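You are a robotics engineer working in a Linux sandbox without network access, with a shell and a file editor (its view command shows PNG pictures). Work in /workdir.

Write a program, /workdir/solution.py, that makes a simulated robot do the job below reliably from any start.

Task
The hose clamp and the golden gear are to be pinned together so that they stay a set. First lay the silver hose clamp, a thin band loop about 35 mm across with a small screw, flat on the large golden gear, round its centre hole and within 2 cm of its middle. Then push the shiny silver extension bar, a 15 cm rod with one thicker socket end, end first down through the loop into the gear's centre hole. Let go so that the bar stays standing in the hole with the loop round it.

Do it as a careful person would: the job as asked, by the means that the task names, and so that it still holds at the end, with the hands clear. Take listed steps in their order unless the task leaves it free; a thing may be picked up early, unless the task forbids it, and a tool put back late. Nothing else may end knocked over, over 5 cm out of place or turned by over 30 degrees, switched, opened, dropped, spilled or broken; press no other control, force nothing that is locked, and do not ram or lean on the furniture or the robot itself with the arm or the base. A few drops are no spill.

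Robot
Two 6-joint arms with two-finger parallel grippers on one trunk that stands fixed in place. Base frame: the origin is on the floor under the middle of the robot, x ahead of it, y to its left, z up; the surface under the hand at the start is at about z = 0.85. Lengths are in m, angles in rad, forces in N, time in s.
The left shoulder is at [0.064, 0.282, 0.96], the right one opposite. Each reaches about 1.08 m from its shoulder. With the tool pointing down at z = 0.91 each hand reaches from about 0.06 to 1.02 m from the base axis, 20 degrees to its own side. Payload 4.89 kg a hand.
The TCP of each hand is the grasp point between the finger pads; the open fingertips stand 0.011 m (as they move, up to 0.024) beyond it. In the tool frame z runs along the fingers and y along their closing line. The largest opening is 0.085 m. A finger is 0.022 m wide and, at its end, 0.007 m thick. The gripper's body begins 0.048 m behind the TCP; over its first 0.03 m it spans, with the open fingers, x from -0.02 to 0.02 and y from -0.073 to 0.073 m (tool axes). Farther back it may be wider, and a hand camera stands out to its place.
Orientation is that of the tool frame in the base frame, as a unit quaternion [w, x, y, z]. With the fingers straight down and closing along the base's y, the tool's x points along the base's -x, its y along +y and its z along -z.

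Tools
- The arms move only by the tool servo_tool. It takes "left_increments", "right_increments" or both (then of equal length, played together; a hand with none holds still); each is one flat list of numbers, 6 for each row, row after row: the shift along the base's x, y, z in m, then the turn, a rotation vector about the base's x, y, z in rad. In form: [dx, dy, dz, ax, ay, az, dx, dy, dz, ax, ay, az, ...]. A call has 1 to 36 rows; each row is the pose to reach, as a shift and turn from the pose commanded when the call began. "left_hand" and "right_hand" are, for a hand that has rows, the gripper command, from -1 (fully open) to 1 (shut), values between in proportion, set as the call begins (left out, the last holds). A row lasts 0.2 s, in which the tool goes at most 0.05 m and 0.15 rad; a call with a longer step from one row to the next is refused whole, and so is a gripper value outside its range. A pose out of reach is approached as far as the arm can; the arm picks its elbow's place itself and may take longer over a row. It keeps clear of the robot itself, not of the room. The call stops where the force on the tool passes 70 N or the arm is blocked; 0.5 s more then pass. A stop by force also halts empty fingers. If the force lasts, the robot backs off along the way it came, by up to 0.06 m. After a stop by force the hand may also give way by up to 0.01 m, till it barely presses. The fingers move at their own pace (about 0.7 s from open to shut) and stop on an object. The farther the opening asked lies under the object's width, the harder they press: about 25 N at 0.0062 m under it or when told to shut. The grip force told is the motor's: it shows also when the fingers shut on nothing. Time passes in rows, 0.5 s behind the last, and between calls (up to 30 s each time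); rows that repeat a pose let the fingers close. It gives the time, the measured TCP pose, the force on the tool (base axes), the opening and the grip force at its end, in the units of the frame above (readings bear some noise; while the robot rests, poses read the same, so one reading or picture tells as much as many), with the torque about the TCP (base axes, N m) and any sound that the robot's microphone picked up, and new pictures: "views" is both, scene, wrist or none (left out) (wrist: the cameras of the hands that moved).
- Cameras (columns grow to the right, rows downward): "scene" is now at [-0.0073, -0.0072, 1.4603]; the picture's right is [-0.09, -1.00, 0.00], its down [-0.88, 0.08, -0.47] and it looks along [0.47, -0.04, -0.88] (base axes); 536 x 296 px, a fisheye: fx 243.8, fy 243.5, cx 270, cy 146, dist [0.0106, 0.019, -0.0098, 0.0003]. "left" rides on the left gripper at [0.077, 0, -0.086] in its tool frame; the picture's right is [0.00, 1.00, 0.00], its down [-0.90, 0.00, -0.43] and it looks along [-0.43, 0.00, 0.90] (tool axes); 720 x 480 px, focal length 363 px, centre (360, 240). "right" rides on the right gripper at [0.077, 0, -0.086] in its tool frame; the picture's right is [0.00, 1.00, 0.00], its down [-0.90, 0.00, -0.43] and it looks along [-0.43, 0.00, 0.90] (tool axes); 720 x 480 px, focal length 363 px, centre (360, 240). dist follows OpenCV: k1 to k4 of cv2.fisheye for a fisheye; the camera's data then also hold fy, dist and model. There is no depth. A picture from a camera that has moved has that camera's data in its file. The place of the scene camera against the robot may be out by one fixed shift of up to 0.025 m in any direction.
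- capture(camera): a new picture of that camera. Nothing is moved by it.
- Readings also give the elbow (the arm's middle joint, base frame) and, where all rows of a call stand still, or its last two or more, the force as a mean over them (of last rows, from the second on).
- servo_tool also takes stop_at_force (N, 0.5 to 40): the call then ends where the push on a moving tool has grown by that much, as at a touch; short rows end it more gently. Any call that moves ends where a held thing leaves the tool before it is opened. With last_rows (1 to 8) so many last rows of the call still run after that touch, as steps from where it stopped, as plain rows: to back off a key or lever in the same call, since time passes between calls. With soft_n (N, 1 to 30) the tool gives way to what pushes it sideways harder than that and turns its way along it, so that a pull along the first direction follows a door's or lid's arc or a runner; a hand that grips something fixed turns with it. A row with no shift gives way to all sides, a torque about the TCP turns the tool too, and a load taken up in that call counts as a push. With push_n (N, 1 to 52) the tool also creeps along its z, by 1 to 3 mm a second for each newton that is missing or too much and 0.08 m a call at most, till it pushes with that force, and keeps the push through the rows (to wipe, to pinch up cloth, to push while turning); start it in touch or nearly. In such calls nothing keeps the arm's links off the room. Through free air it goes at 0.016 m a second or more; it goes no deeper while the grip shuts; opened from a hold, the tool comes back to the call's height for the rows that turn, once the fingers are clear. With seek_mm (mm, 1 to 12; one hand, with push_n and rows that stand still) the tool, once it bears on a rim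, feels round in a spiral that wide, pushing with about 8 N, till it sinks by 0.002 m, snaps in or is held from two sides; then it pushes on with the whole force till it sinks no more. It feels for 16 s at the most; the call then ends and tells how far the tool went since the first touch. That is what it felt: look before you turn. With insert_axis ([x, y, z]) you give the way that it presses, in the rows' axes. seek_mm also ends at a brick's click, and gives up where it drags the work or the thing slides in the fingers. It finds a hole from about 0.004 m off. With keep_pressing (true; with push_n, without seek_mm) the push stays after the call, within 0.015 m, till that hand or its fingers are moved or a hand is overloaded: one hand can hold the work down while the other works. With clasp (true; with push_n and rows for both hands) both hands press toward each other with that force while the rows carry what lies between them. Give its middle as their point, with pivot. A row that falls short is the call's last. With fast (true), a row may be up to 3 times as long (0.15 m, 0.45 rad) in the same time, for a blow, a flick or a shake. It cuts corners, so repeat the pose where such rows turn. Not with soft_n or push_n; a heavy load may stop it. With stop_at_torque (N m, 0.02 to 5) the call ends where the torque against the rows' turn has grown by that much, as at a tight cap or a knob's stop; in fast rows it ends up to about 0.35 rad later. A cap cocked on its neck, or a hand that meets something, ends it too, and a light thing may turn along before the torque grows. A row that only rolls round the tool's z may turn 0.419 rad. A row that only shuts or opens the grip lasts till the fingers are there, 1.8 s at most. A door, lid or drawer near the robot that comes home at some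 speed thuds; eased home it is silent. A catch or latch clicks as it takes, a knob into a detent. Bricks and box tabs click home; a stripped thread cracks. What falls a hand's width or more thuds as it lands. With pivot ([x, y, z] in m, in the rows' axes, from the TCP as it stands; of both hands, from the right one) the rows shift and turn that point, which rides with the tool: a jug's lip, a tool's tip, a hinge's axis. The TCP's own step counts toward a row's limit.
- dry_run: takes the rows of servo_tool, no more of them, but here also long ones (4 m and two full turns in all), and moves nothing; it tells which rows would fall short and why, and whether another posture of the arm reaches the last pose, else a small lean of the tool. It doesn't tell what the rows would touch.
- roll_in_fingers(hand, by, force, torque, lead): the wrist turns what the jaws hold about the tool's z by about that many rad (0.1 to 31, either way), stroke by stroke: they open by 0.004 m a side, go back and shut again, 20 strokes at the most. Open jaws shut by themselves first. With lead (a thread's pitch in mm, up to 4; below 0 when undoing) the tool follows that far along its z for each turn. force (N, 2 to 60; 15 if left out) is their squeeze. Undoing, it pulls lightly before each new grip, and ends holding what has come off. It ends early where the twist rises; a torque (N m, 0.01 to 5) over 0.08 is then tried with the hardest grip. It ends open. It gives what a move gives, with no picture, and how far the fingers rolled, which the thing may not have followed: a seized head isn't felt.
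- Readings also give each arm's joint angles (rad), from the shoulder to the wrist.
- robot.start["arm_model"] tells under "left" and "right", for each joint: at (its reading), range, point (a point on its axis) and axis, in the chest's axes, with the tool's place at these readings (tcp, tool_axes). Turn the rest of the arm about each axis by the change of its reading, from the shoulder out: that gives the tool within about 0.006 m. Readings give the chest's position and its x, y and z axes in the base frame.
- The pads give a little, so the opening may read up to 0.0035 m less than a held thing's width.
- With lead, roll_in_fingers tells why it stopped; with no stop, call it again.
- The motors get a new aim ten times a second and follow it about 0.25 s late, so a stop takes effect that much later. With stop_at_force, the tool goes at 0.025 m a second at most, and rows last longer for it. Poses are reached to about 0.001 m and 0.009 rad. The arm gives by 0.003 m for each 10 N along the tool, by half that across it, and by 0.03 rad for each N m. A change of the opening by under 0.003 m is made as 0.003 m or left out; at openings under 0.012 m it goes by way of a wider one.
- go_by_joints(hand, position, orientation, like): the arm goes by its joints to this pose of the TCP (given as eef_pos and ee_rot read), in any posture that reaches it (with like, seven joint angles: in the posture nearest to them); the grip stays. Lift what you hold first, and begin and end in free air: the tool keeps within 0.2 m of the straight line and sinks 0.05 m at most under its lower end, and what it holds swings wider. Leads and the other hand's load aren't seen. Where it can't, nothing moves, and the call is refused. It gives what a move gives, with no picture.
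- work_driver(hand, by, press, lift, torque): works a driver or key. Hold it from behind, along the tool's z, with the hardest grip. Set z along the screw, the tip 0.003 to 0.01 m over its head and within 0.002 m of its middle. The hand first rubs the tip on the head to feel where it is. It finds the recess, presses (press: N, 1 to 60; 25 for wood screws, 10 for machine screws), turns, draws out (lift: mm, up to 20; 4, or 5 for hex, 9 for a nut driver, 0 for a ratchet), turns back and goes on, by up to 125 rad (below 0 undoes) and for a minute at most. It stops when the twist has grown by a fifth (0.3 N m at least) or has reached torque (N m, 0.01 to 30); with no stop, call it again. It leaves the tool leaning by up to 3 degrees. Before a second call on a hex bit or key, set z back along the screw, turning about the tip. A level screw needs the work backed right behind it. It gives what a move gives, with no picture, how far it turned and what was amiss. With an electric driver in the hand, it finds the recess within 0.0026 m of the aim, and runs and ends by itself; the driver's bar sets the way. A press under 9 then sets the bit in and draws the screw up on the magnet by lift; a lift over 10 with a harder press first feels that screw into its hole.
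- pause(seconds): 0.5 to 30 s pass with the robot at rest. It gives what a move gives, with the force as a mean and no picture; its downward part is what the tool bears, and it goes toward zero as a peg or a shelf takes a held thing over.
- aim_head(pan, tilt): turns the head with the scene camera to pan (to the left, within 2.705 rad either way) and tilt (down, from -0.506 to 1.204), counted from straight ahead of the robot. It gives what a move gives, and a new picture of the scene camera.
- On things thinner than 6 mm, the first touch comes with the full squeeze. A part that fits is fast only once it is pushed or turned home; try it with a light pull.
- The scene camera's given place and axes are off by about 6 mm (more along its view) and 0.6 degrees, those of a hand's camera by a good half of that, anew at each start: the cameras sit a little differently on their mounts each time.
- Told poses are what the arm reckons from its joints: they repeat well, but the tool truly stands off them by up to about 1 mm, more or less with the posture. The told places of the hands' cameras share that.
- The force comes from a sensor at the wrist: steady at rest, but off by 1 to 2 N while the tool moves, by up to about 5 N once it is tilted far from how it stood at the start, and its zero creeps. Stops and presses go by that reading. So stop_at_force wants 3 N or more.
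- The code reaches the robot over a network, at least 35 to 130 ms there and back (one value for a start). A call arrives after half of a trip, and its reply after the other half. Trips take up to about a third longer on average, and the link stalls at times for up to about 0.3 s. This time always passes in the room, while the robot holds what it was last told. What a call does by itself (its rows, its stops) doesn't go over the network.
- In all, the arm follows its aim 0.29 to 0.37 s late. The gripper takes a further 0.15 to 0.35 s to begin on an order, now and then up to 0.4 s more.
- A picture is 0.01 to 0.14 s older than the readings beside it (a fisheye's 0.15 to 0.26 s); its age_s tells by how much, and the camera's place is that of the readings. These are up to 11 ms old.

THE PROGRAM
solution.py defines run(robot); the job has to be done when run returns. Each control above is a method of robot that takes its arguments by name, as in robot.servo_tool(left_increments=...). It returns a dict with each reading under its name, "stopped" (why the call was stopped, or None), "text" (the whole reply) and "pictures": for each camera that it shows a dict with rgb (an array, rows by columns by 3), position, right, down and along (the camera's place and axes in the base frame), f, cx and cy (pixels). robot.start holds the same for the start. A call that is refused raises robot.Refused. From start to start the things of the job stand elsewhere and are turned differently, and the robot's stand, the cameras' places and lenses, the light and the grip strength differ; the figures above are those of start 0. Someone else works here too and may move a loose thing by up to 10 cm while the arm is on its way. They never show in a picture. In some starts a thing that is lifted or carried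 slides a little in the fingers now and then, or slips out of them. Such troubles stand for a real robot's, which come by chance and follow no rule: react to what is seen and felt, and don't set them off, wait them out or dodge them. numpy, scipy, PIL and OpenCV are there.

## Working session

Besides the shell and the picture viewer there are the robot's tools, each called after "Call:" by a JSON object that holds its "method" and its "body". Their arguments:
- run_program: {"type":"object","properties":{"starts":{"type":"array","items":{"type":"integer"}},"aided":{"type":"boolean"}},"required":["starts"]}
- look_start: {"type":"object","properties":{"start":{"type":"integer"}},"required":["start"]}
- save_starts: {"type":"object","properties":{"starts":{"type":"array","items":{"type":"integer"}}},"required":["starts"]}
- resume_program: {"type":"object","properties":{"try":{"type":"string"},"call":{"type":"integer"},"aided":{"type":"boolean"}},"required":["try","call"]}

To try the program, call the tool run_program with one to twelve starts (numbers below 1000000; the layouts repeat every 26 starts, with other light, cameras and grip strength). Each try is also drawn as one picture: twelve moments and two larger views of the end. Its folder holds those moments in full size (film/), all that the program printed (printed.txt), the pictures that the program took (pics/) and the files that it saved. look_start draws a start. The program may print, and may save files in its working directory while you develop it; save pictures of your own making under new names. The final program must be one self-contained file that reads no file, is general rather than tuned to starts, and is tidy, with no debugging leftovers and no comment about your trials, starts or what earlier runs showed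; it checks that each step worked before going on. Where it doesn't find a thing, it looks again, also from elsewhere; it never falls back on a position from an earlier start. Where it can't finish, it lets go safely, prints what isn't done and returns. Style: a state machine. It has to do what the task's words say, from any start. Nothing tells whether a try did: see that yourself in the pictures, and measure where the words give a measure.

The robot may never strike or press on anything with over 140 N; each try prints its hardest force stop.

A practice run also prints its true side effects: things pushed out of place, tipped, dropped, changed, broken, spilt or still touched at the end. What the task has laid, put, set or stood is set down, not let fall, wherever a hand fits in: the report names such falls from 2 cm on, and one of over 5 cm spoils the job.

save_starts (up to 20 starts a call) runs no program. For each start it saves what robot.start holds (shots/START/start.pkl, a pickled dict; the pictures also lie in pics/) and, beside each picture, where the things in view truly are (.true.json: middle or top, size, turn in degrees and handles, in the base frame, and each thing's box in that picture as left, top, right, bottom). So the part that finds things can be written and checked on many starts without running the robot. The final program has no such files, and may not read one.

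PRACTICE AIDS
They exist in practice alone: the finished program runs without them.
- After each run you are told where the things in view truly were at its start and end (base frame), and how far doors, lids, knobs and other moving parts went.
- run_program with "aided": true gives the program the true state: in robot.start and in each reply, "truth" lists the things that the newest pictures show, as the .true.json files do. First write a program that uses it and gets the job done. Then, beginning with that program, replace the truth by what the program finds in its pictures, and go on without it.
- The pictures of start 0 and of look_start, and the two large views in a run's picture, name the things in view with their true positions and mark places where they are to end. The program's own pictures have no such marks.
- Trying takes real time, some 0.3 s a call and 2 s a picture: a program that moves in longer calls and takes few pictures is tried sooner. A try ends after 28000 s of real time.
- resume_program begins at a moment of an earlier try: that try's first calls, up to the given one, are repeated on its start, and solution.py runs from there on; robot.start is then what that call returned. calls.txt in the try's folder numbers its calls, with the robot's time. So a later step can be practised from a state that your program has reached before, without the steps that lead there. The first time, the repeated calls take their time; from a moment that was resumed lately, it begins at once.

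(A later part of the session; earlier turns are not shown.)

View /tmp/m0.png

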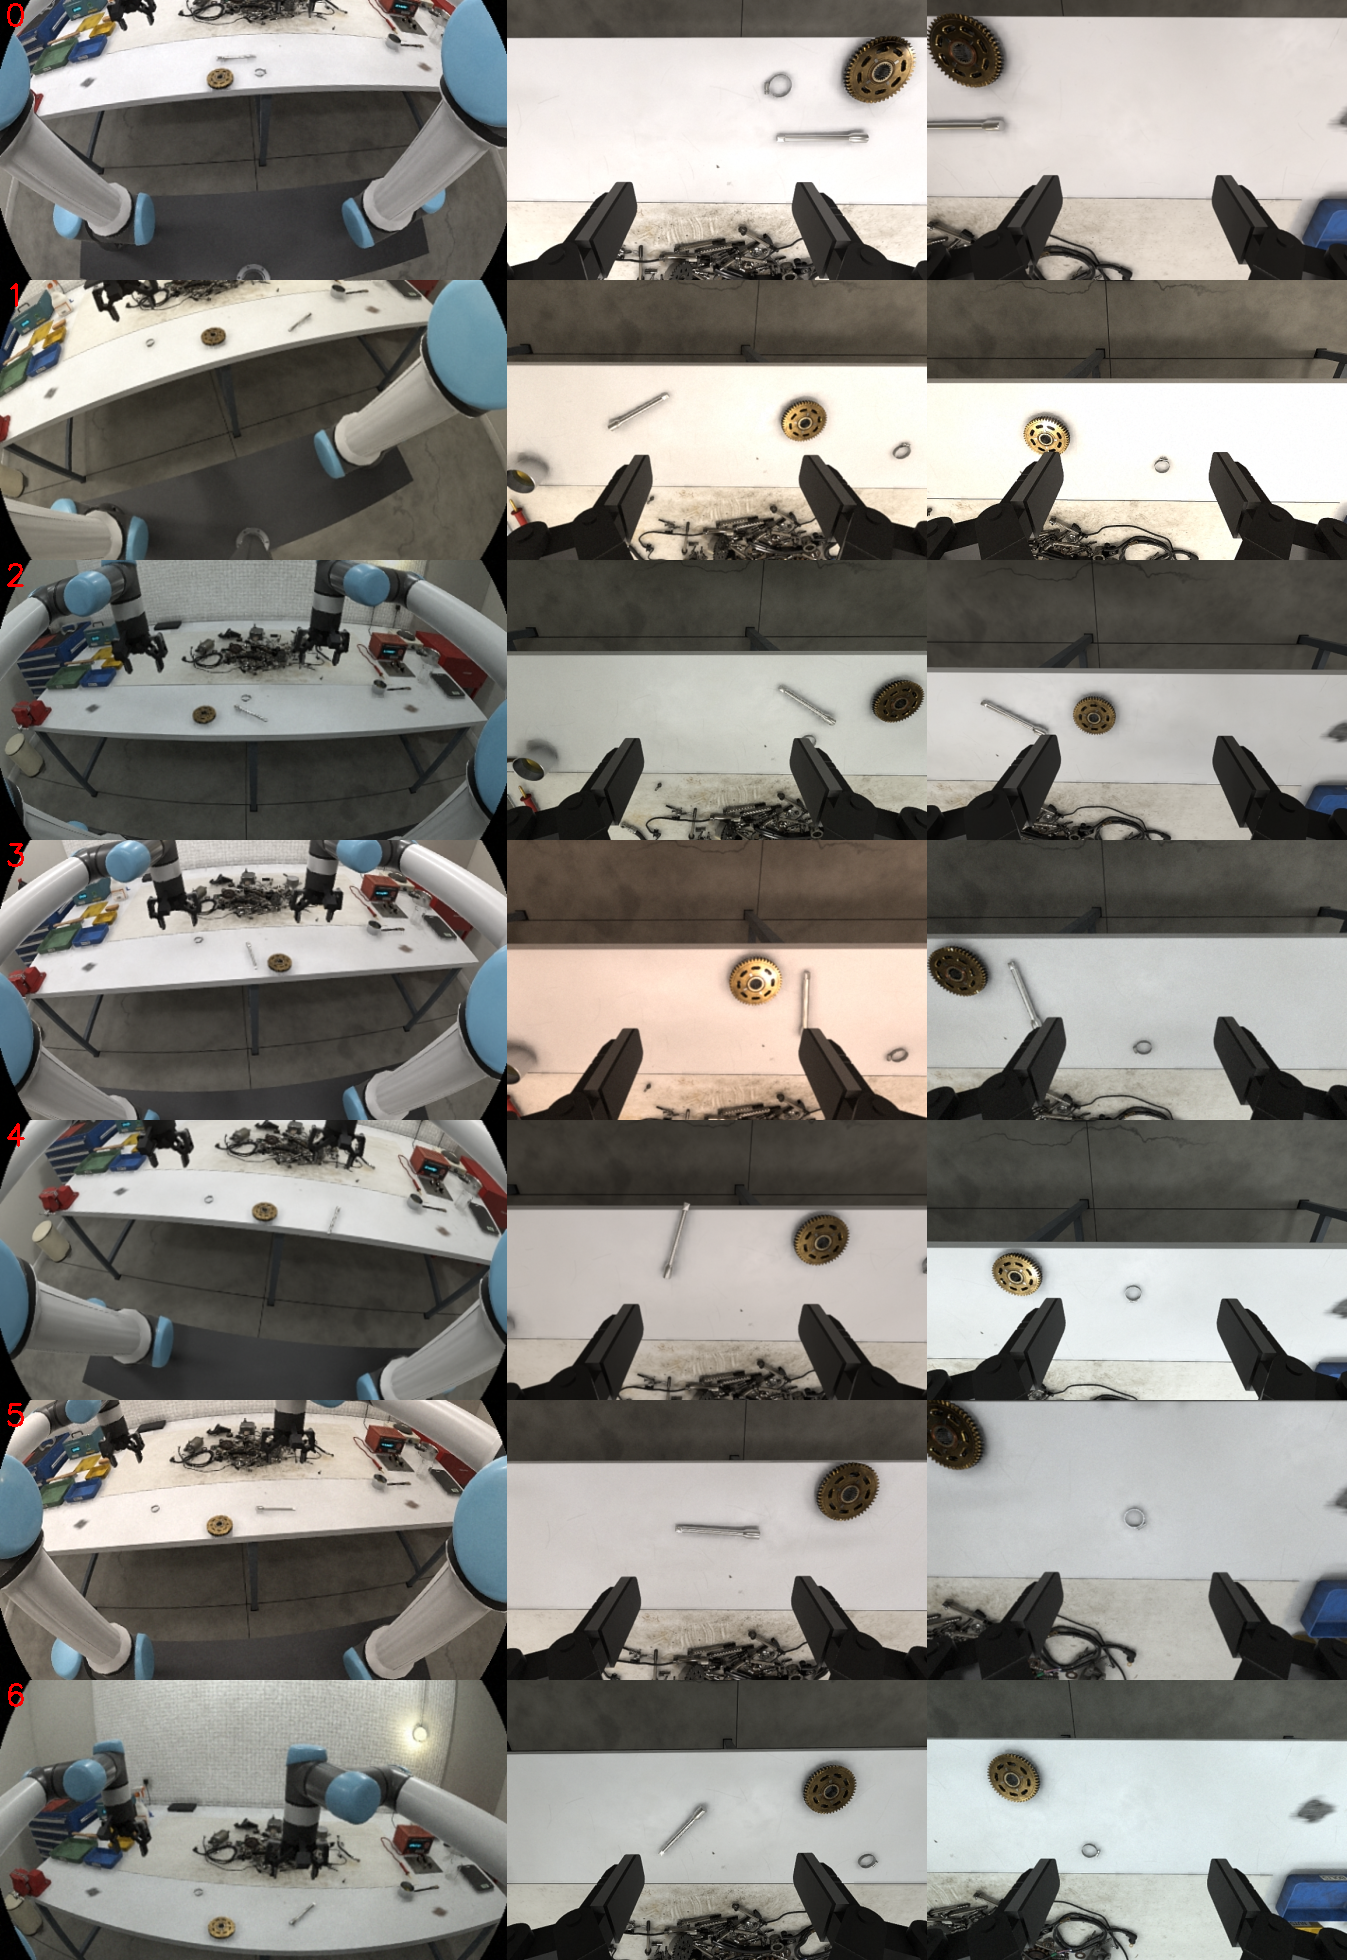

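View /tmp/m7.png

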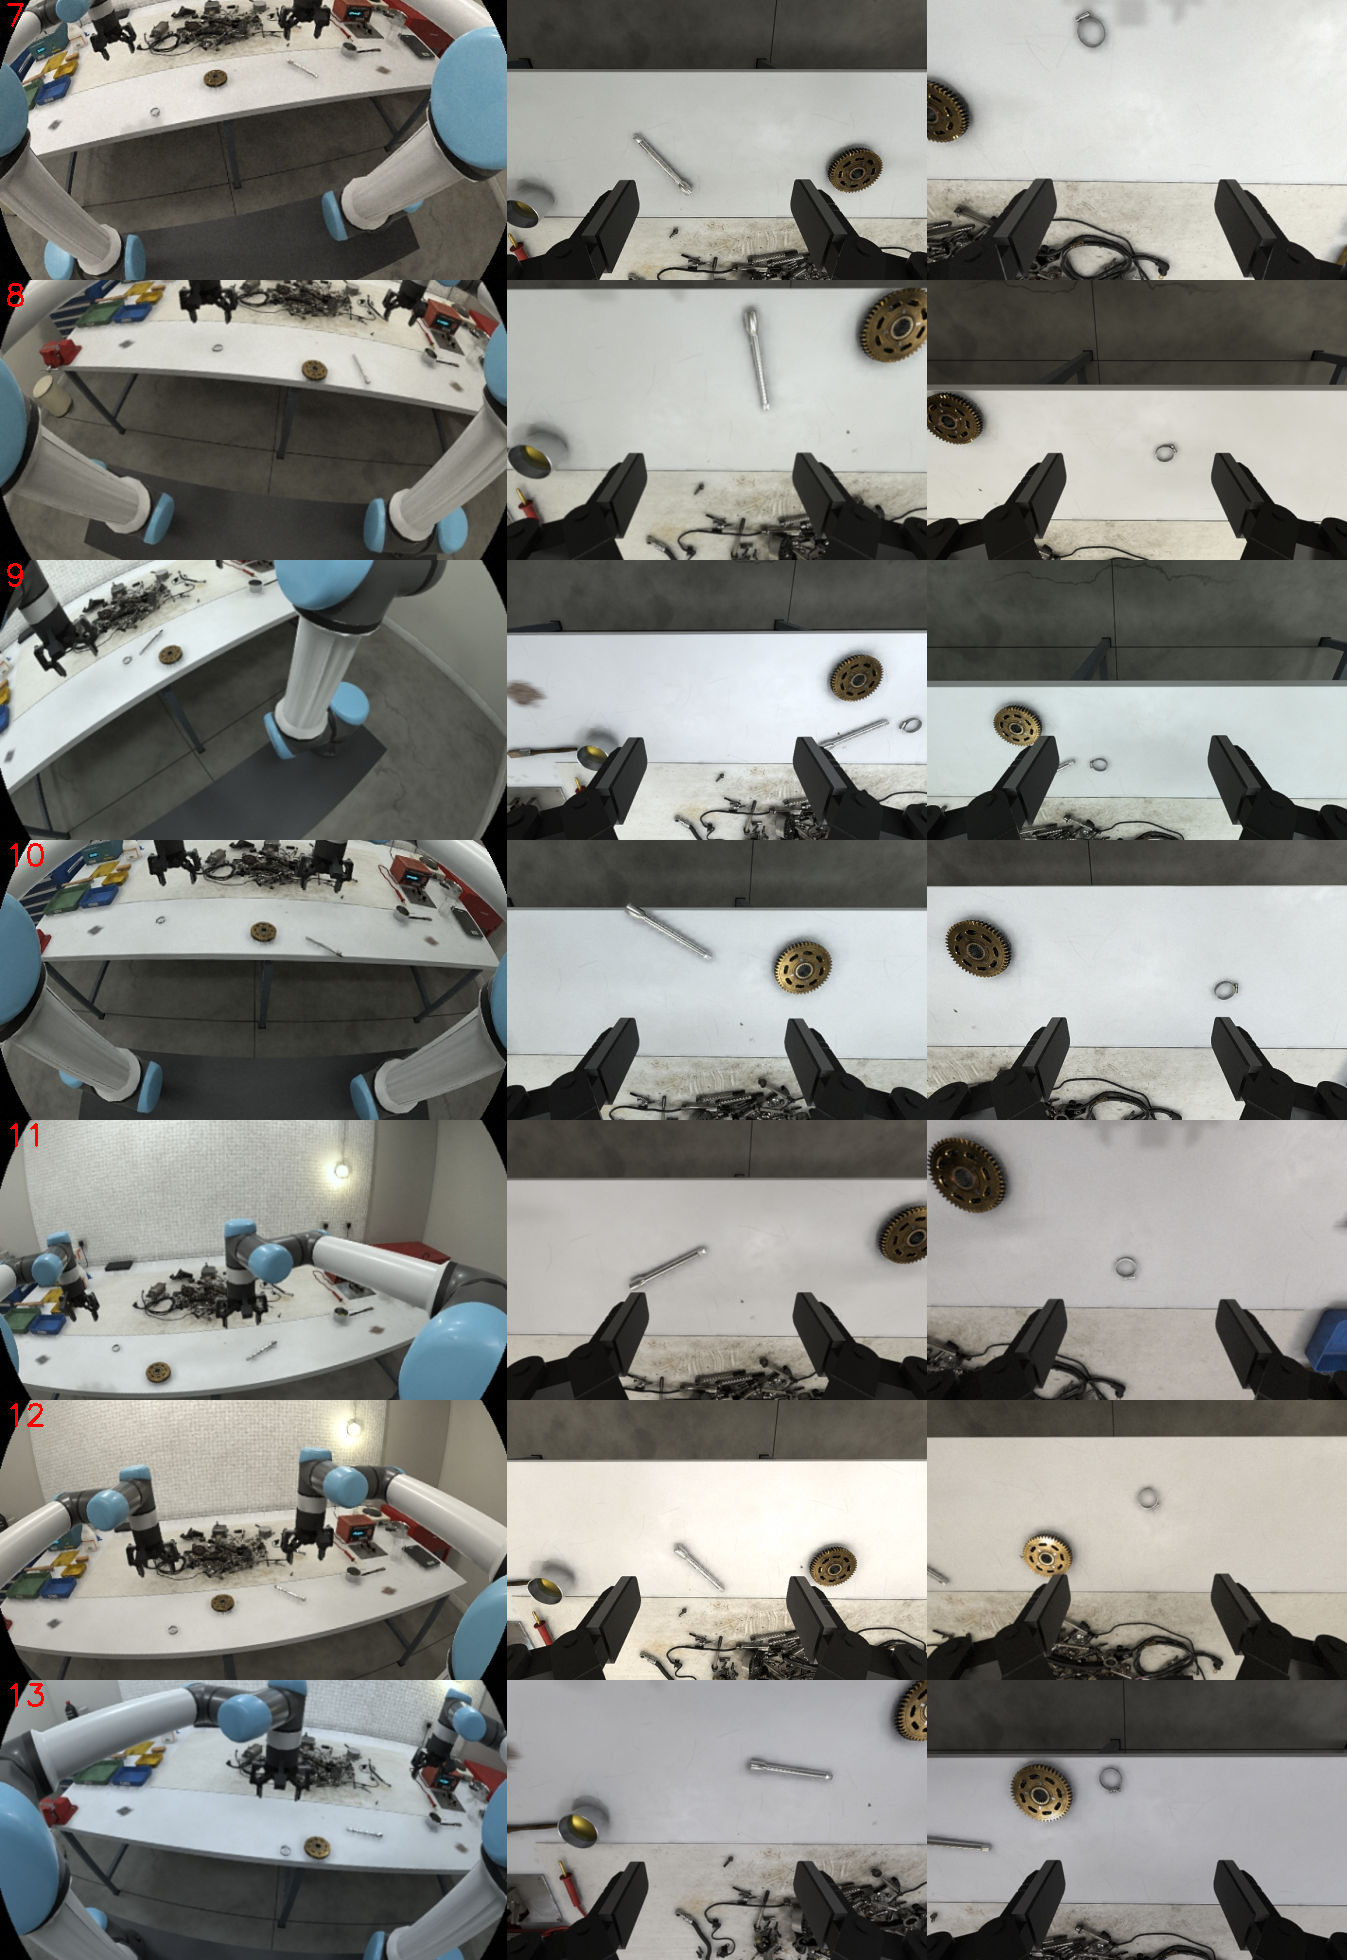

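```bash
cd /workdir; mkdir -p dev; cat > dev/lib0.py <<'E'
import numpy as np, cv2, pickle
from scipy.spatial.transform import Rotation as Rot
DOWN=np.array([[-1,0,0],[0,1,0],[0,0,-1.]])
CAM=np.array([0.077,0,-0.086])
def Rz(a): return Rot.from_rotvec([0,0,a]).as_matrix()
def Ry(a): return Rot.from_rotvec([0,a,0]).as_matrix()
def Rx(a): return Rot.from_rotvec([a,0,0]).as_matrix()
class Arm:
    def __init__(s,robot,side):
        s.robot=robot; s.side=side; s.upd(robot.start)
    def upd(s,r):
        s.r=r
        s.p=np.array(r[s.side+'_eef_pos']); q=r[s.side+'_ee_rot']; s.R=Rot.from_quat([q[1],q[2],q[3],q[0]]).as_matrix()
    def move(s,p,R=None,grip=None,step=0.04,ang=0.12,hold=1,**kw):
        R=s.R if R is None else R
        d=np.array(p)-s.p; w=Rot.from_matrix(R@s.R.T).as_rotvec()
        n=int(max(1,np.ceil(np.linalg.norm(d)/step),np.ceil(np.linalg.norm(w)/ang)))
        rows=[np.r_[d,w]*(i+1)/n for i in range(n)]+[np.r_[d,w]]*hold
        a={s.side+'_increments':[float(v) for v in np.ravel(rows)]}
        if grip is not None: a[s.side+'_hand']=grip
        r=s.robot.servo_tool(**a,**kw); s.upd(r); return r
E
cat dev/lib0.py > solution.py; cat >> solution.py <<'E'
def run(robot):
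    T={t['name']:t for t in robot.start['truth']} if isinstance(robot.start['truth'],list) else robot.start['truth']
    print(robot.start['truth'])
    L=Arm(robot,'left');Rr=Arm(robot,'right')
    g=np.array(T['golden primary gear']['centre']);c=np.array(T['35 mm hose clamp']['centre']);b=np.array(T['extension bar']['centre'])
    pics=[]
    def look(arm,pt,dist,tilt,yaw=0):
        R=Rz(yaw)@Ry(tilt)@DOWN
        al=R@np.array([-0.43,0,0.90]); dn=R@np.array([-0.9,0,-0.43])
        d=al-0.2*dn; d/=np.linalg.norm(d)
        r=arm.move(pt-d*dist-R@CAM,R,views='wrist')
        print(r['text']); pics.append(r['pictures'][arm.side])
    look(Rr,g,0.16,0.25)
    look(Rr,g,0.16,-0.3)
    look(Rr,c,0.15,0.25)
    look(Rr,c,0.15,-0.3)
    look(Rr,b,0.15,0.25)
    look(Rr,b,0.15,-0.3)
    r=Rr.move([0.65,-0.25,0.93],DOWN); print(r['text'])
    for gp in (-1,-0.5,0,0.2,0.5,0.75,1):
        r=Rr.move([0.65,-0.25,0.90],DOWN,grip=gp,hold=5,views='wrist'); pics.append(r['pictures']['right'])
        r=Rr.move([0.65,-0.25,0.85],DOWN,step=0.003,stop_at_force=4); print(gp,r['text'])
        r=robot.pause(seconds=0.5); Rr.upd(r); print(r['right_eef_pos'],r['right_wrist_force'],r['right_opening'])
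        r=Rr.move([0.65,-0.25,0.90],DOWN)
    pickle.dump(pics,open('explore0.pkl','wb'))
E
```

```text
(no output)
```

Call:
{"method": "run_program", "body": {"starts": [0], "aided": true}}

```text
start 0: the program ran to its end; ended at 65 s after 35 calls; force stops 0; side effects: none; picture: runs/003_start0/film.png
truly, at the start (base frame, m): 35 mm hose clamp middle [0.568, -0.075, 0.854], turned -85.0 degrees; golden primary gear middle [0.545, 0.067, 0.86], turned 151.0 degrees; extension bar middle [0.656, 0.009, 0.859], turned -89.0 degrees; M10 x 105 head bolt middle [0.904, -0.076, 0.86], turned -129.0 degrees; black wire connector middle [0.903, -0.057, 0.858], turned -141.0 degrees; M10 x 105 head bolt middle [0.922, -0.209, 0.86], turned -77.0 degrees; M10 x 105 head bolt middle [0.929, -0.163, 0.86], turned -77.0 degrees; M6 x 22 flange bolt middle [0.94, -0.123, 0.857], turned -153.0 degrees; M6 x 51 flange bolt middle [0.944, -0.159, 0.857], turned -63.0 degrees; M5 x 15 flange bolt middle [0.946, -0.238, 0.857], turned -178.0 degrees
truly, at the end (base frame, m): 35 mm hose clamp middle [0.568, -0.075, 0.854], turned -85.0 degrees; golden primary gear middle [0.545, 0.067, 0.86], turned 151.0 degrees; extension bar middle [0.656, 0.009, 0.859], turned -89.0 degrees; M10 x 105 head bolt middle [0.922, -0.209, 0.86], turned -77.0 degrees; M10 x 105 head bolt middle [0.929, -0.163, 0.86], turned -77.0 degrees; M10 x 105 head bolt middle [0.904, -0.076, 0.86], turned -129.0 degrees; M10 x 105 head bolt middle [0.961, -0.245, 0.86], turned -92.0 degrees; M6 x 22 flange bolt middle [0.94, -0.123, 0.857], turned -153.0 degrees; black wire connector middle [0.903, -0.057, 0.858], turned -141.0 degrees; M10 x 100 head bolt middle [0.949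, -0.119, 0.864], turned -50.0 degrees; M6 x 18 flange bolt middle [0.951, -0.106, 0.857], turned -45.0 degrees; oil pump gear middle [0.993, -0.251, 0.89], turned to -0.0 degrees (shut 0.0, open 360.0); clutch lifter plate middle [0.95, -0.079, 0.856], turned -90.0 degrees; M10 x 100 head bolt middle [0.961, -0.08, 0.867], turned -116.0 degrees; M10 x 106 threaded stud middle [1.06, -0.195, 0.857], turned -136.0 degrees; curved black chain guide middle [1.017, -0.061, 0.862], turned -90.0 degrees
truly, parts that move: oil pump gear turns from 0 (shut) to 360 (open) degrees: -0 at the start, -0 to -0 on the way, -0 at the end

right_elbow: [0.2399, -0.402, 1.345]
right joints allow a turn about the tool's z of: [2.967, -2.967]
chest position: [-0.0001, 0.0001, 0.9598]
chest axes: [[1.0, 0.0, 0.0], [0.0, 1.0, 0.0], [0.0, 0.0, 1.0]]
head pan, tilt: [-0.091, 1.079]
stopped in row 11 (right hand): the force on the tool changed by as much as was asked; the commanded pose now lies on the row's line, as far along as the tool got
[0.6502, -0.2502, 0.8741] [0.8, 0.4, 0.8] 0.0213
0.75 clock: 55.9
left_eef_pos: [0.6028, 0.3012, 1.0949]
left_ee_rot: [0.001, 0.0, 1.0, 0.0]
left_wrist_force: [-0.8, 1.0, 0.9]
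left_moment: [-0.13, -0.13, 0.01]
left_opening: 0.0853
left_gripper_force: 0.0
left_joint angles: [-0.028, 0.117, 0.0, 1.569, 1.688, 1.571, -0.028]
left_elbow: [0.1101, 0.414, 1.3819]
right_eef_pos: [0.6495, -0.2502, 0.8743]
right_ee_rot: [0.002, -0.001, 1.0, -0.002]
right_wrist_force: [0.8, 0.4, 0.5]
right_moment: [-0.06, 0.12, 0.02]
right_opening: 0.0105
right_gripper_force: 0.0
right_joint angles: [0.061, 0.436, 0.0, 1.759, 2.199, 1.574, 0.059]
right_elbow: [0.2392, -0.4022, 1.3451]
right joints allow a turn about the tool's z of: [2.967, -2.967]
chest position: [-0.0001, 0.0001, 0.9598]
chest axes: [[1.0, 0.0, 0.0], [0.0, 1.0, 0.0], [0.0, 0.0, 1.0]]
head pan, tilt: [-0.091, 1.079]
stopped in row 11 (right hand): the force on the tool changed by as much as was asked; the commanded pose now lies on the row's line, as far along as the tool got
[0.6495, -0.2502, 0.8743] [0.7, 0.4, 0.5] 0.0105
1 clock: 62.8
left_eef_pos: [0.6028, 0.3012, 1.0949]
left_ee_rot: [0.001, 0.0, 1.0, 0.0]
left_wrist_force: [-0.6, 0.2, 0.8]
left_moment: [-0.03, -0.08, 0.01]
left_opening: 0.0853
left_gripper_force: 0.0
left_joint angles: [-0.028, 0.117, 0.0, 1.569, 1.688, 1.571, -0.028]
left_elbow: [0.1101, 0.414, 1.3819]
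right_eef_pos: [0.65, -0.2499, 0.8739]
right_ee_rot: [0.001, -0.002, 1.0, 0.0]
right_wrist_force: [0.8, 0.6, 1.3]
right_moment: [-0.06, 0.14, 0.04]
right_opening: 0.0
right_gripper_force: 18.5
right_joint angles: [0.061, 0.44, 0.0, 1.754, 2.196, 1.571, 0.058]
right_elbow: [0.24, -0.402, 1.3451]
right joints allow a turn about the tool's z of: [2.967, -2.967]
chest position: [-0.0001, 0.0001, 0.9598]
chest axes: [[1.0, 0.0, 0.0], [0.0, 1.0, 0.0], [0.0, 0.0, 1.0]]
head pan, tilt: [-0.091, 1.079]
stopped in row 11 (right hand): the force on the tool changed by as much as was asked; the commanded pose now lies on the row's line, as far along as the tool got
[0.65, -0.2499, 0.8739] [1.4, 0.5, 0.7] 0.0
```

```bash
cd /workdir; ls runs/003_start0 runs/003_start0/pics; grep -E "^\[0\.|^stopped|^\[\{" runs/003_start0/printed.txt | cut -c1-400; cat runs/003_start0/calls.txt | cut -c1-200 | head -20
cat > dev/mont.py <<'E'
import sys,cv2,numpy as np
def mont(ims,cols,out,scale=1.0):
    ims=[cv2.resize(i,None,fx=scale,fy=scale,interpolation=cv2.INTER_AREA if scale<1 else cv2.INTER_CUBIC) if scale!=1 else i for i in ims]
    h=max(i.shape[0] for i in ims);w=max(i.shape[1] for i in ims)
    rows=(len(ims)+cols-1)//cols
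    M=np.zeros((rows*h,cols*w,3),np.uint8)
    for k,i in enumerate(ims):
        if i.ndim==2: i=cv2.cvtColor(i,cv2.COLOR_GRAY2BGR)
        M[k//cols*h:k//cols*h+i.shape[0],k%cols*w:k%cols*w+i.shape[1]]=i
    cv2.imwrite(out,M)
if __name__=='__main__':
    ims=[]
    for f in sys.argv[4:]:
        i=cv2.imread(f); cv2.putText(i,f.split('/')[-1][:-4],(5,25),0,0.8,(0,0,255),2); ims.append(i)
    mont(ims,int(sys.argv[2]),sys.argv[1],float(sys.argv[3]))
E
python3 dev/mont.py /tmp/a.png 2 1 $(ls runs/003_start0/pics/*right.png | sed -n 2,7p)
```

```text
runs/003_start0:
calls.txt
explore0.pkl
film
film.png
pics
printed.txt
solution.py

runs/003_start0/pics:
000_left.json
000_left.png
000_right.json
000_right.png
000_scene.json
000_scene.png
001_right.json
001_right.png
002_right.json
002_right.png
003_right.json
003_right.png
005_right.json
005_right.png
006_right.json
006_right.png
007_right.json
007_right.png
010_right.json
010_right.png
015_right.json
015_right.png
020_right.json
020_right.png
025_right.json
025_right.png
030_right.json
030_right.png
035_right.json
035_right.png
040_right.json
040_right.png
[{'name': '35 mm hose clamp', 'centre': [0.568, -0.075, 0.854], 'size': [0.041, 0.034, 0.008], 'yaw': -85.0, 'tilt': 0, 'foot_top_z': [0.85, 0.858]}, {'name': 'golden primary gear', 'centre': [0.545, 0.067, 0.86], 'size': [0.093, 0.09, 0.021], 'yaw': 151.0, 'tilt': 0, 'foot_top_z': [0.85, 0.871]}, {'name': 'extension bar', 'centre': [0.656, 0.009, 0.859], 'size': [0.15, 0.018, 0.019], 'yaw': -89.0
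stopped in row 15 (right hand): the force on the tool changed by as much as was asked; the commanded pose now lies on the row's line, as far along as the tool got
[0.6507, -0.2503, 0.861] [1.0, -0.2, 0.8] 0.0853
stopped in row 13 (right hand): the force on the tool changed by as much as was asked; the commanded pose now lies on the row's line, as far along as the tool got
[0.6502, -0.2497, 0.8677] [0.8, -0.3, 1.0] 0.0645
stopped in row 12 (right hand): the force on the tool changed by as much as was asked; the commanded pose now lies on the row's line, as far along as the tool got
[0.6496, -0.2497, 0.8721] [0.0, 0.2, 0.4] 0.0425
stopped in row 11 (right hand): the force on the tool changed by as much as was asked; the commanded pose now lies on the row's line, as far along as the tool got
[0.6497, -0.2502, 0.8734] [1.1, 0.2, 0.5] 0.0345
stopped in row 11 (right hand): the force on the tool changed by as much as was asked; the commanded pose now lies on the row's line, as far along as the tool got
[0.6502, -0.2502, 0.8741] [0.8, 0.4, 0.8] 0.0213
stopped in row 11 (right hand): the force on the tool changed by as much as was asked; the commanded pose now lies on the row's line, as far along as the tool got
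[0.6495, -0.2502, 0.8743] [0.7, 0.4, 0.5] 0.0105
stopped in row 11 (right hand): the force on the tool changed by as much as was asked; the commanded pose now lies on the row's line, as far along as the tool got
[0.65, -0.2499, 0.8739] [1.4, 0.5, 0.7] 0.0
1 2.5 s servo_tool
2 4.4 s servo_tool
3 6.4 s servo_tool
4 8.3 s servo_tool
5 10.2 s servo_tool
6 12.2 s servo_tool
7 14.5 s servo_tool
8 16.4 s servo_tool
9 20.1 s servo_tool
10 21.2 s pause
11 22.5 s servo_tool
12 24.4 s servo_tool
13 27.7 s servo_tool
14 28.8 s pause
15 29.9 s servo_tool
16 31.9 s servo_tool
17 34.8 s servo_tool
18 35.9 s pause
19 37.1 s servo_tool
20 39.0 s servo_tool
```

View /tmp/a.png

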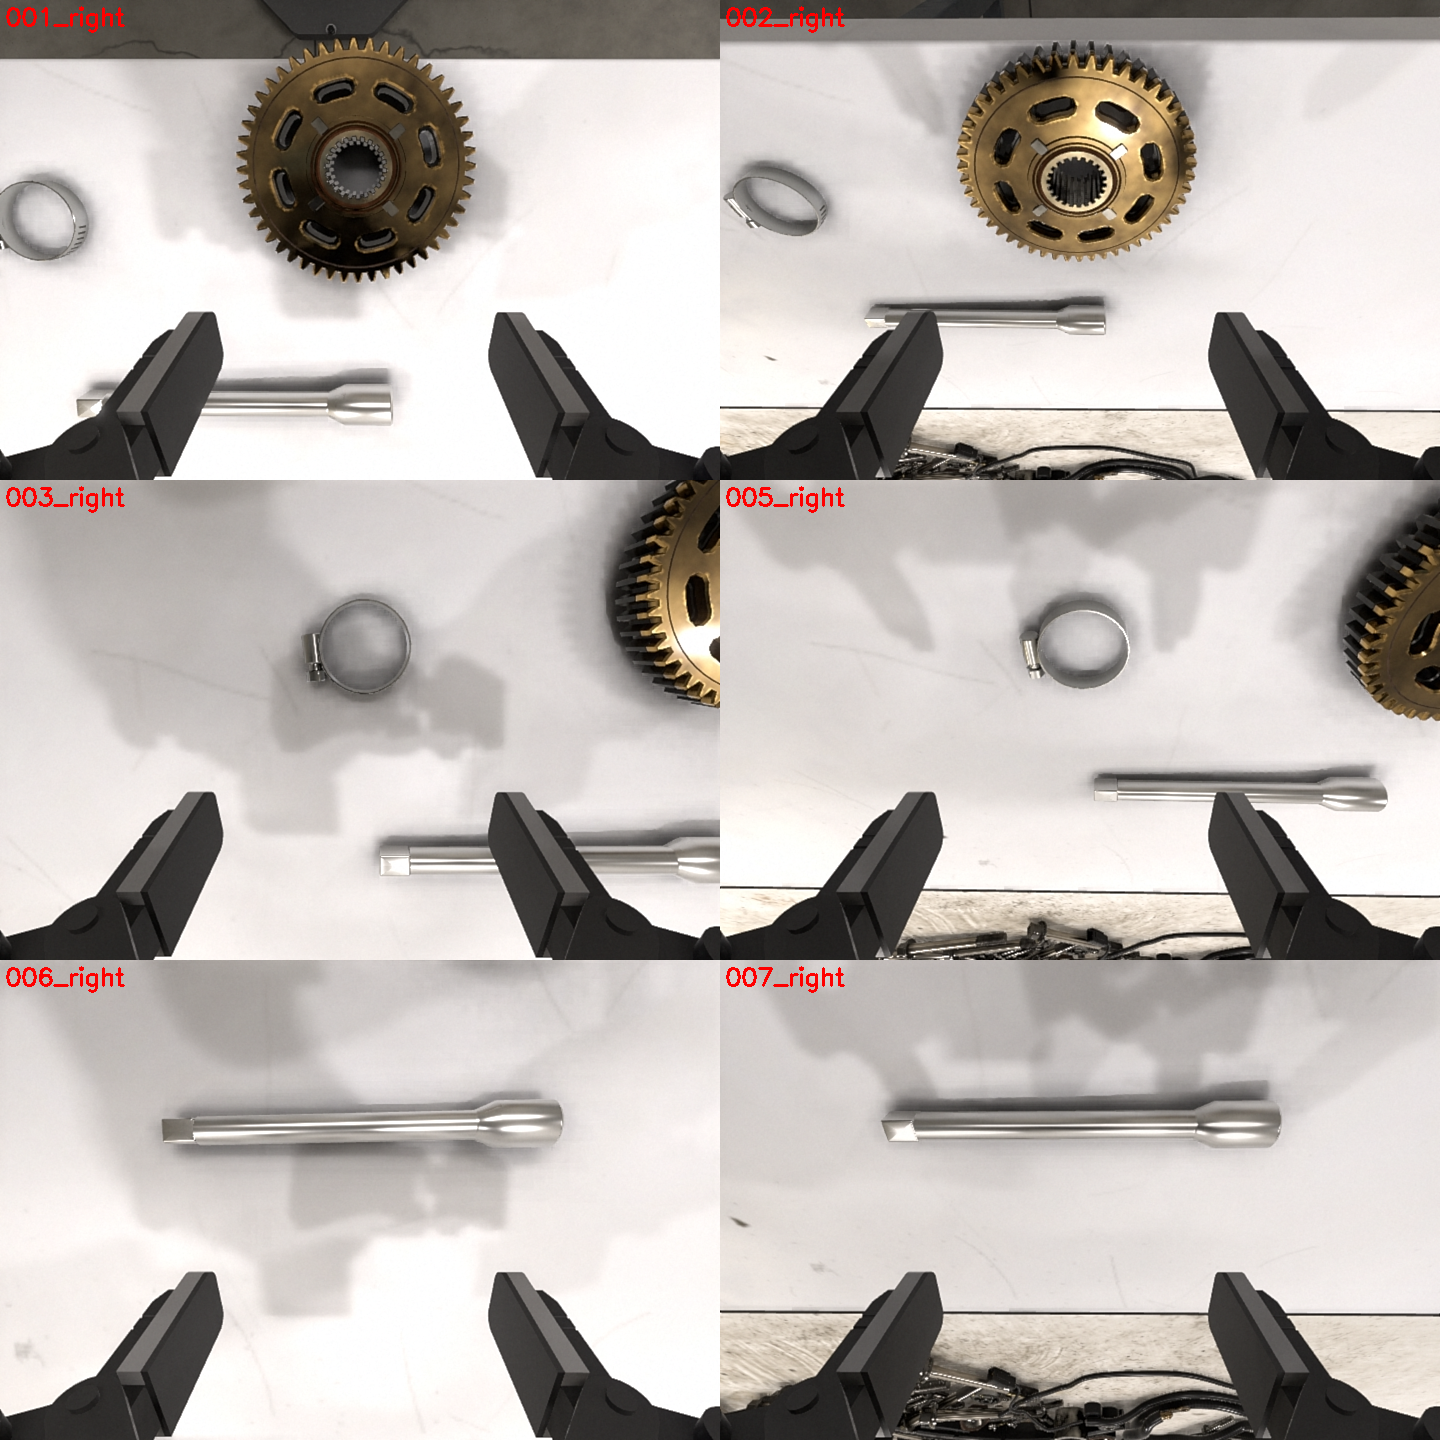

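```bash
cd /workdir; cat > dev/rect.py <<'E'
import numpy as np,cv2,json,pickle
def load(path):
    p=json.load(open(path+'.json')); p={k:(np.array(v) if isinstance(v,list) else v) for k,v in p.items()}
    p['rgb']=cv2.imread(path+'.png')[:,:,::-1].copy(); return p
def proj(p,X):
    d=np.asarray(X)-p['position']; z=d@p['along']
    return np.stack([p['cx']+p['f']*(d@p['right'])/z,p['cy']+p['f']*(d@p['down'])/z],-1)
def rect(p,c,z,half,res):
    n=int(half/res); g=np.arange(-n,n+1)*res
    X=np.stack(np.broadcast_arrays(c[0]+g[:,None],c[1]+g[None,:],z),-1)
    uv=proj(p,X).astype(np.float32)-0.5
    return cv2.remap(np.ascontiguousarray(p['rgb'][:,:,::-1]),uv[...,0],uv[...,1],cv2.INTER_CUBIC)
def ticks(im,res,step=0.005):
    n=im.shape[0]//2
    for k in range(-int(n*res/step),int(n*res/step)+1):
        q=int(round(n+k*step/res)); cv2.line(im,(q,n-4),(q,n+4),(0,0,255),1); cv2.line(im,(n-4,q),(n+4,q),(0,0,255),1)
    return im
E
cat > /tmp/t.py <<'E'
import sys; sys.path.insert(0,'dev')
from rect import *; from mont import mont
d='runs/003_start0/pics/'
ims=[ticks(rect(load(d+n+'_right'),c,z,0.03,0.0001),0.0001) for n,c,z in [('001',(0.545,0.067),0.871),('002',(0.545,0.067),0.871),('003',(0.568,-0.075),0.858),('005',(0.568,-0.075),0.858),('006',(0.656,0.065),0.859),('006',(0.656,-0.05),0.857)]]
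mont(ims,2,'/tmp/a.png')
E
python3 /tmp/t.py
```

```text
(no output)
```

View /tmp/a.png

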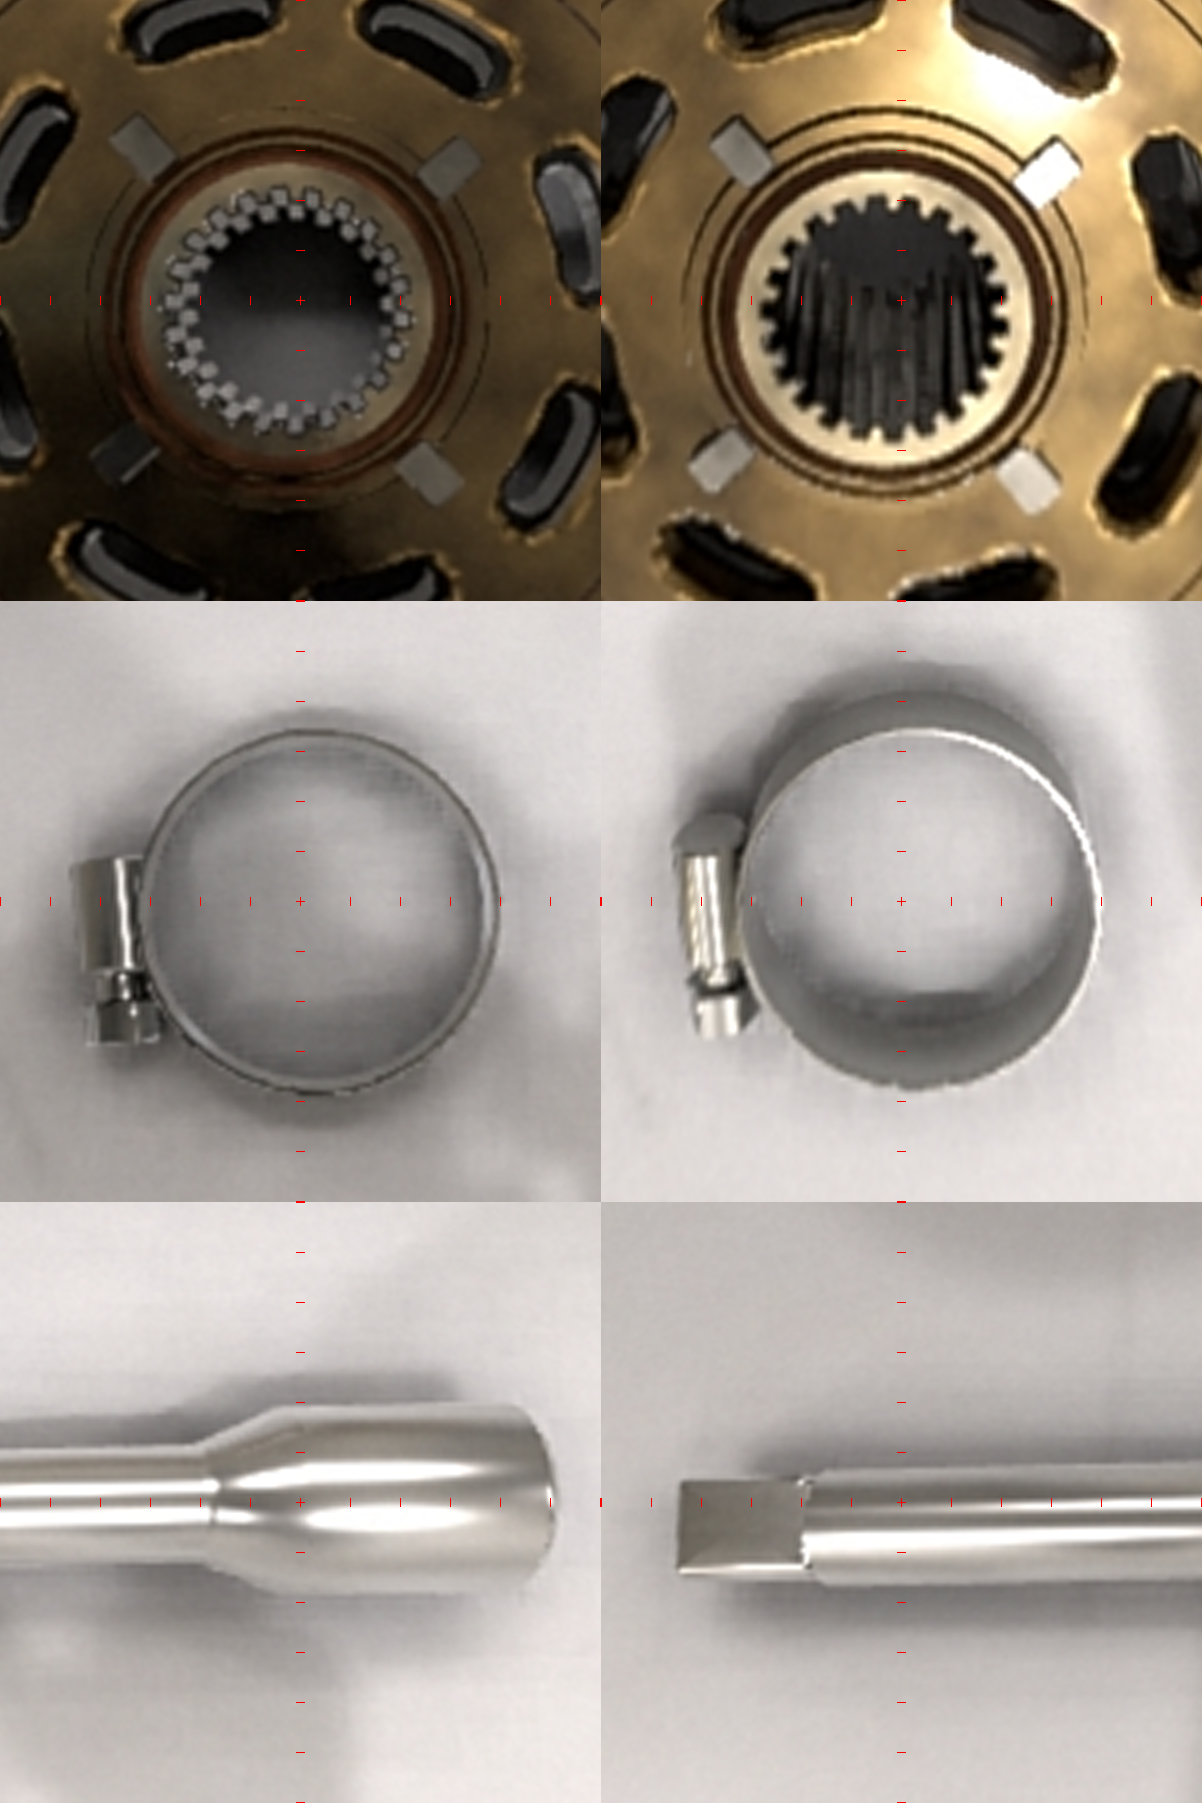

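```bash
cd /workdir; python3 - <<'E'
import json,glob,pickle
import numpy as np
names={}
for t in json.load(open('shots/2/pics/000_scene.true.json'))['things']:
    print(t['name'],t['centre'],t['size'],t['foot_top_z'][1]) if (t['centre'][0]<1.0 or 'clamp' in t['name'] or 'bar' in t['name'] or 'gear' in t['name']) else None
from scipy.spatial.transform import Rotation as Rot
for s in range(6):
    d=pickle.load(open(f'shots/{s}/start.pkl','rb'))
    for side in('left','right'):
        q=d[side+'_ee_rot'];R=Rot.from_quat([q[1],q[2],q[3],q[0]]).as_matrix();p=d['pictures'][side]
        print(s,side,R.T@(p['position']-d[side+'_eef_pos']),(R.T@p['along']).round(4),(R.T@p['right']).round(4),p['f'],d['pictures']['scene']['f'])
E
```

```text
35 mm hose clamp [0.754, 0.026, 0.854] [0.041, 0.034, 0.008] 0.858
golden primary gear [0.645, 0.19, 0.86] [0.093, 0.09, 0.021] 0.871
extension bar [0.656, 0.008, 0.859] [0.15, 0.018, 0.019] 0.869
0 left [ 0.0772  0.0014 -0.0853] [-0.4319 -0.0015  0.9019] [1.0e-04 1.0e+00 1.7e-03] 362.8 243.8
0 right [ 7.59000000e-02 -2.75997724e-05 -8.62002276e-02] [-0.4301 -0.0016  0.9028] [0.0012 1.     0.0024] 362.8 243.8
1 left [ 0.0753  0.0007 -0.0854] [-4.293e-01  2.000e-04  9.032e-01] [ 0.e+00  1.e+00 -3.e-04] 362.8 243.8
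1 right [ 0.0768 -0.001  -0.0855] [-0.4296  0.001   0.9031] [ 9.e-04  1.e+00 -7.e-04] 362.8 243.8
2 left [ 0.0762  0.0018 -0.0852] [-0.4298 -0.0011  0.9029] [1.0e-04 1.0e+00 1.4e-03] 362.8 243.8
2 right [ 0.0761 -0.0006 -0.0858] [-4.296e-01  3.000e-04  9.030e-01] [ 4.e-04  1.e+00 -2.e-04] 362.8 243.8
3 left [ 0.0752 -0.0001 -0.0853] [-0.429  -0.0017  0.9033] [-0.0013  1.      0.0013] 362.8 243.8
3 right [ 0.0768 -0.001  -0.0857] [-0.4296 -0.0015  0.903 ] [-0.0014  1.      0.001 ] 362.8 243.8
4 left [ 0.07789822  0.000885   -0.08540178] [-4.314e-01 -6.000e-04  9.022e-01] [-0.0015  1.     -0.    ] 362.8 243.8
4 right [ 0.0762  0.0007 -0.0858] [-4.304e-01 -6.000e-04  9.026e-01] [-1.e-03  1.e+00  2.e-04] 362.8 243.8
5 left [ 0.0767  0.0017 -0.0852] [-4.305e-01 -2.000e-04  9.026e-01] [-1.1e-03  1.0e+00 -3.0e-04] 362.8 243.8
5 right [ 0.07599942 -0.00028    -0.08600058] [-4.307e-01 -6.000e-04  9.025e-01] [-6.e-04  1.e+00  4.e-04] 362.8 243.8
```

```bash
cd /workdir; cat > dev/lib1.py <<'E'
import numpy as np, cv2, pickle
from scipy.spatial.transform import Rotation as Rot
DOWN=np.array([[-1,0,0],[0,1,0],[0,0,-1.]])
CAM=np.array([0.077,0,-0.086])
def turn(v): return Rot.from_rotvec(v).as_matrix()
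def attitude(yaw,tilt): return turn([0,0,yaw])@turn([0,-tilt,0])@DOWN
def head(a): return np.array([np.cos(a),np.sin(a),0])
UP=np.array([0,0,1.])
LOG=[]
class Arm:
    def __init__(s,robot,side):
        s.robot=robot; s.side=side; s.upd(robot.start); s.yaw=0.; s.tilt=0.
        s.base=np.array(robot.start['arm_model'][side]['point'][0])
    def upd(s,r):
        s.r=r
        s.p=np.array(r[s.side+'_eef_pos']); q=r[s.side+'_ee_rot']; s.R=Rot.from_quat([q[1],q[2],q[3],q[0]]).as_matrix()
    def az(s,p): return np.arctan2(p[1]-s.base[1],p[0]-s.base[0])
    def move(s,p=None,yaw=None,tilt=None,grip=None,step=0.04,ang=0.12,hold=1,**kw):
        p=s.p if p is None else np.array(p,float); yaw=s.yaw if yaw is None else yaw; tilt=s.tilt if tilt is None else tilt
        n=int(max(1,np.ceil(np.linalg.norm(p-s.p)/step),np.ceil(np.hypot(yaw-s.yaw,tilt-s.tilt)/ang)))
        poses=[(s.p+(p-s.p)*t,attitude(s.yaw+(yaw-s.yaw)*t,s.tilt+(tilt-s.tilt)*t)) for t in np.arange(1,n+1)/n]
        poses+=[poses[-1]]*hold
        p0,R0=s.p,s.R
        for k in range(0,len(poses),20):
            ch=poses[k:k+20]
            rows=[np.r_[q-p0,Rot.from_matrix(R@R0.T).as_rotvec()] for q,R in ch]
            a={s.side+'_increments':[float(v) for v in np.ravel(rows)]}
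            if grip is not None: a[s.side+'_hand']=grip
            r=s.robot.servo_tool(**a,**kw); s.upd(r); p0,R0=ch[-1]
            if r['stopped']: print('STOP',r['stopped']); break
        s.yaw,s.tilt=yaw,tilt
        print(s.side,'t',r['clock'],'to',p.round(4),round(yaw,2),round(tilt,2),'err mm',((s.p-p)*1000).round(1),'rot',Rot.from_matrix(s.R@attitude(yaw,tilt).T).as_rotvec().round(3),'F',r[s.side+'_wrist_force'],'M',r[s.side+'_moment'],'open',r[s.side+'_opening'],r[s.side+'_gripper_force'],r[s.side+'_joint angles'])
        return r
    def snap(s,tag):
        r=s.robot.capture(camera=s.side); pic=dict(r['pictures'][s.side]); pic.update(tag=tag,p=s.p,R=s.R,side=s.side,truth=r.get('truth')); LOG.append(pic)
        if r.get('truth'): print('   ',tag,[(t['name'],t['centre'],t['yaw'],t['tilt'],t['foot_top_z']) for t in r['truth'] if t['name'] in('35 mm hose clamp','golden primary gear','extension bar')])
        return r
    def look(s,pt,dist,yaw,tilt,off=-0.2):
        R=attitude(yaw,tilt)
        d=R@(np.array([-0.43,0,0.90])+off*np.array([-0.9,0,-0.43])); d/=np.linalg.norm(d)
        return s.move(pt-d*dist-R@CAM,yaw,tilt)
def gripcmd(w): return float(np.clip(1-2*w/0.0853,-1,1))
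def near(a,ref,per=2*np.pi): return a-per*np.round((a-ref)/per)
E
cat dev/lib1.py > solution.py; cat >> solution.py <<'E'
def run(robot):
    T={t['name']:t for t in robot.start['truth']}
    L=Arm(robot,'left');R=Arm(robot,'right')
    g=np.array(T['golden primary gear']['centre']);c=np.array(T['35 mm hose clamp']['centre']);b=np.array(T['extension bar']['centre'])
    g[2]=0.871
    sa=np.radians(T['35 mm hose clamp']['yaw']); c=c-0.0033*head(sa)
    R.move([0.45,-0.45,1.12])
    L.move([0.5,0.25,1.12])
    a=L.az(g)
    for yaw,tilt,d,off in [(a,-0.25,0.17,-0.2),(a+1.2,0,0.17,-0.3),(a-1.2,0.0,0.17,-0.0),(a,0.5,0.2,-0.3),(a,0.8,0.2,-0.1),(a,-0.25,0.3,0.1)]:
        L.look(g,d,yaw,tilt,off); L.snap('gear')
    yaw=near(sa,L.az(c),np.pi)
    L.look(c,0.15,yaw,0,-0.3); L.snap('clamp')
    L.move([c[0],c[1],0.91],yaw,0,grip=gripcmd(0.055)); L.snap('pre')
    L.move([c[0],c[1],0.875],step=0.02)
    L.move(grip=1,hold=5); L.snap('held0')
    L.move([c[0],c[1],0.915],step=0.02); L.snap('held1')
    L.move([g[0],g[1],0.915],step=0.03); L.move([g[0],g[1],0.905]); L.snap('held2')
    L.move([g[0],g[1],0.88],step=0.002,stop_at_force=3); L.snap('touch')
    L.move(grip=gripcmd(0.05),hold=4); L.snap('open')
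    L.move(L.p+0.06*UP,grip=gripcmd(0.05))
    L.move(grip=-1)
    for yaw,tilt,d,off in [(a,-0.25,0.17,-0.2),(a,0.5,0.2,-0.3),(a,0.8,0.2,-0.1)]:
        L.look(g,d,yaw,tilt,off); L.snap('on')
    L.move([0.45,0.45,1.12],0,0)
    ba=np.radians(T['extension bar']['yaw'])   # toward the thin end
    yaw=near(ba,R.az(b)); th=np.radians(35)
    R.look(b,0.18,yaw,-0.3,-0.2); R.snap('bar')
    Rg=attitude(yaw,-th)
    # the low corner of the finger tips over the bar's middle
    corner=np.array([-0.011,0,0.0243])
    tgt=np.array([b[0],b[1],0.851])-Rg@corner
    R.move(tgt+0.04*UP,yaw,-th,grip=gripcmd(0.035)); R.snap('prebar')
    R.move(tgt-0.01*UP,step=0.002,stop_at_force=3)
    R.move(R.p+0.002*UP)
    R.move(grip=1,hold=5); R.snap('bar0')
    tip=R.R.T@(np.array([b[0],b[1],0.859])-0.075*head(ba)-R.p); print('tip',tip)
    R.move(R.p+0.05*UP,step=0.02); R.snap('bar1')
    ya=R.az(g); ti=np.pi/2-th
    Ri=attitude(ya,ti)
    R.move(R.p+0.06*UP)
    R.move(g+0.04*UP-Ri@tip,ya,ti); R.snap('bar2')
    L.look(g+0.03*UP,0.26,ya-np.pi/2,0.45,0.0); L.snap('side')
    R.move(g+0.016*UP-Ri@tip); R.move(g+0.016*UP-Ri@tip); R.snap('bar3'); L.snap('side3')
    pickle.dump(LOG,open('log.pkl','wb'))
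E
```

```text
(no output)
```

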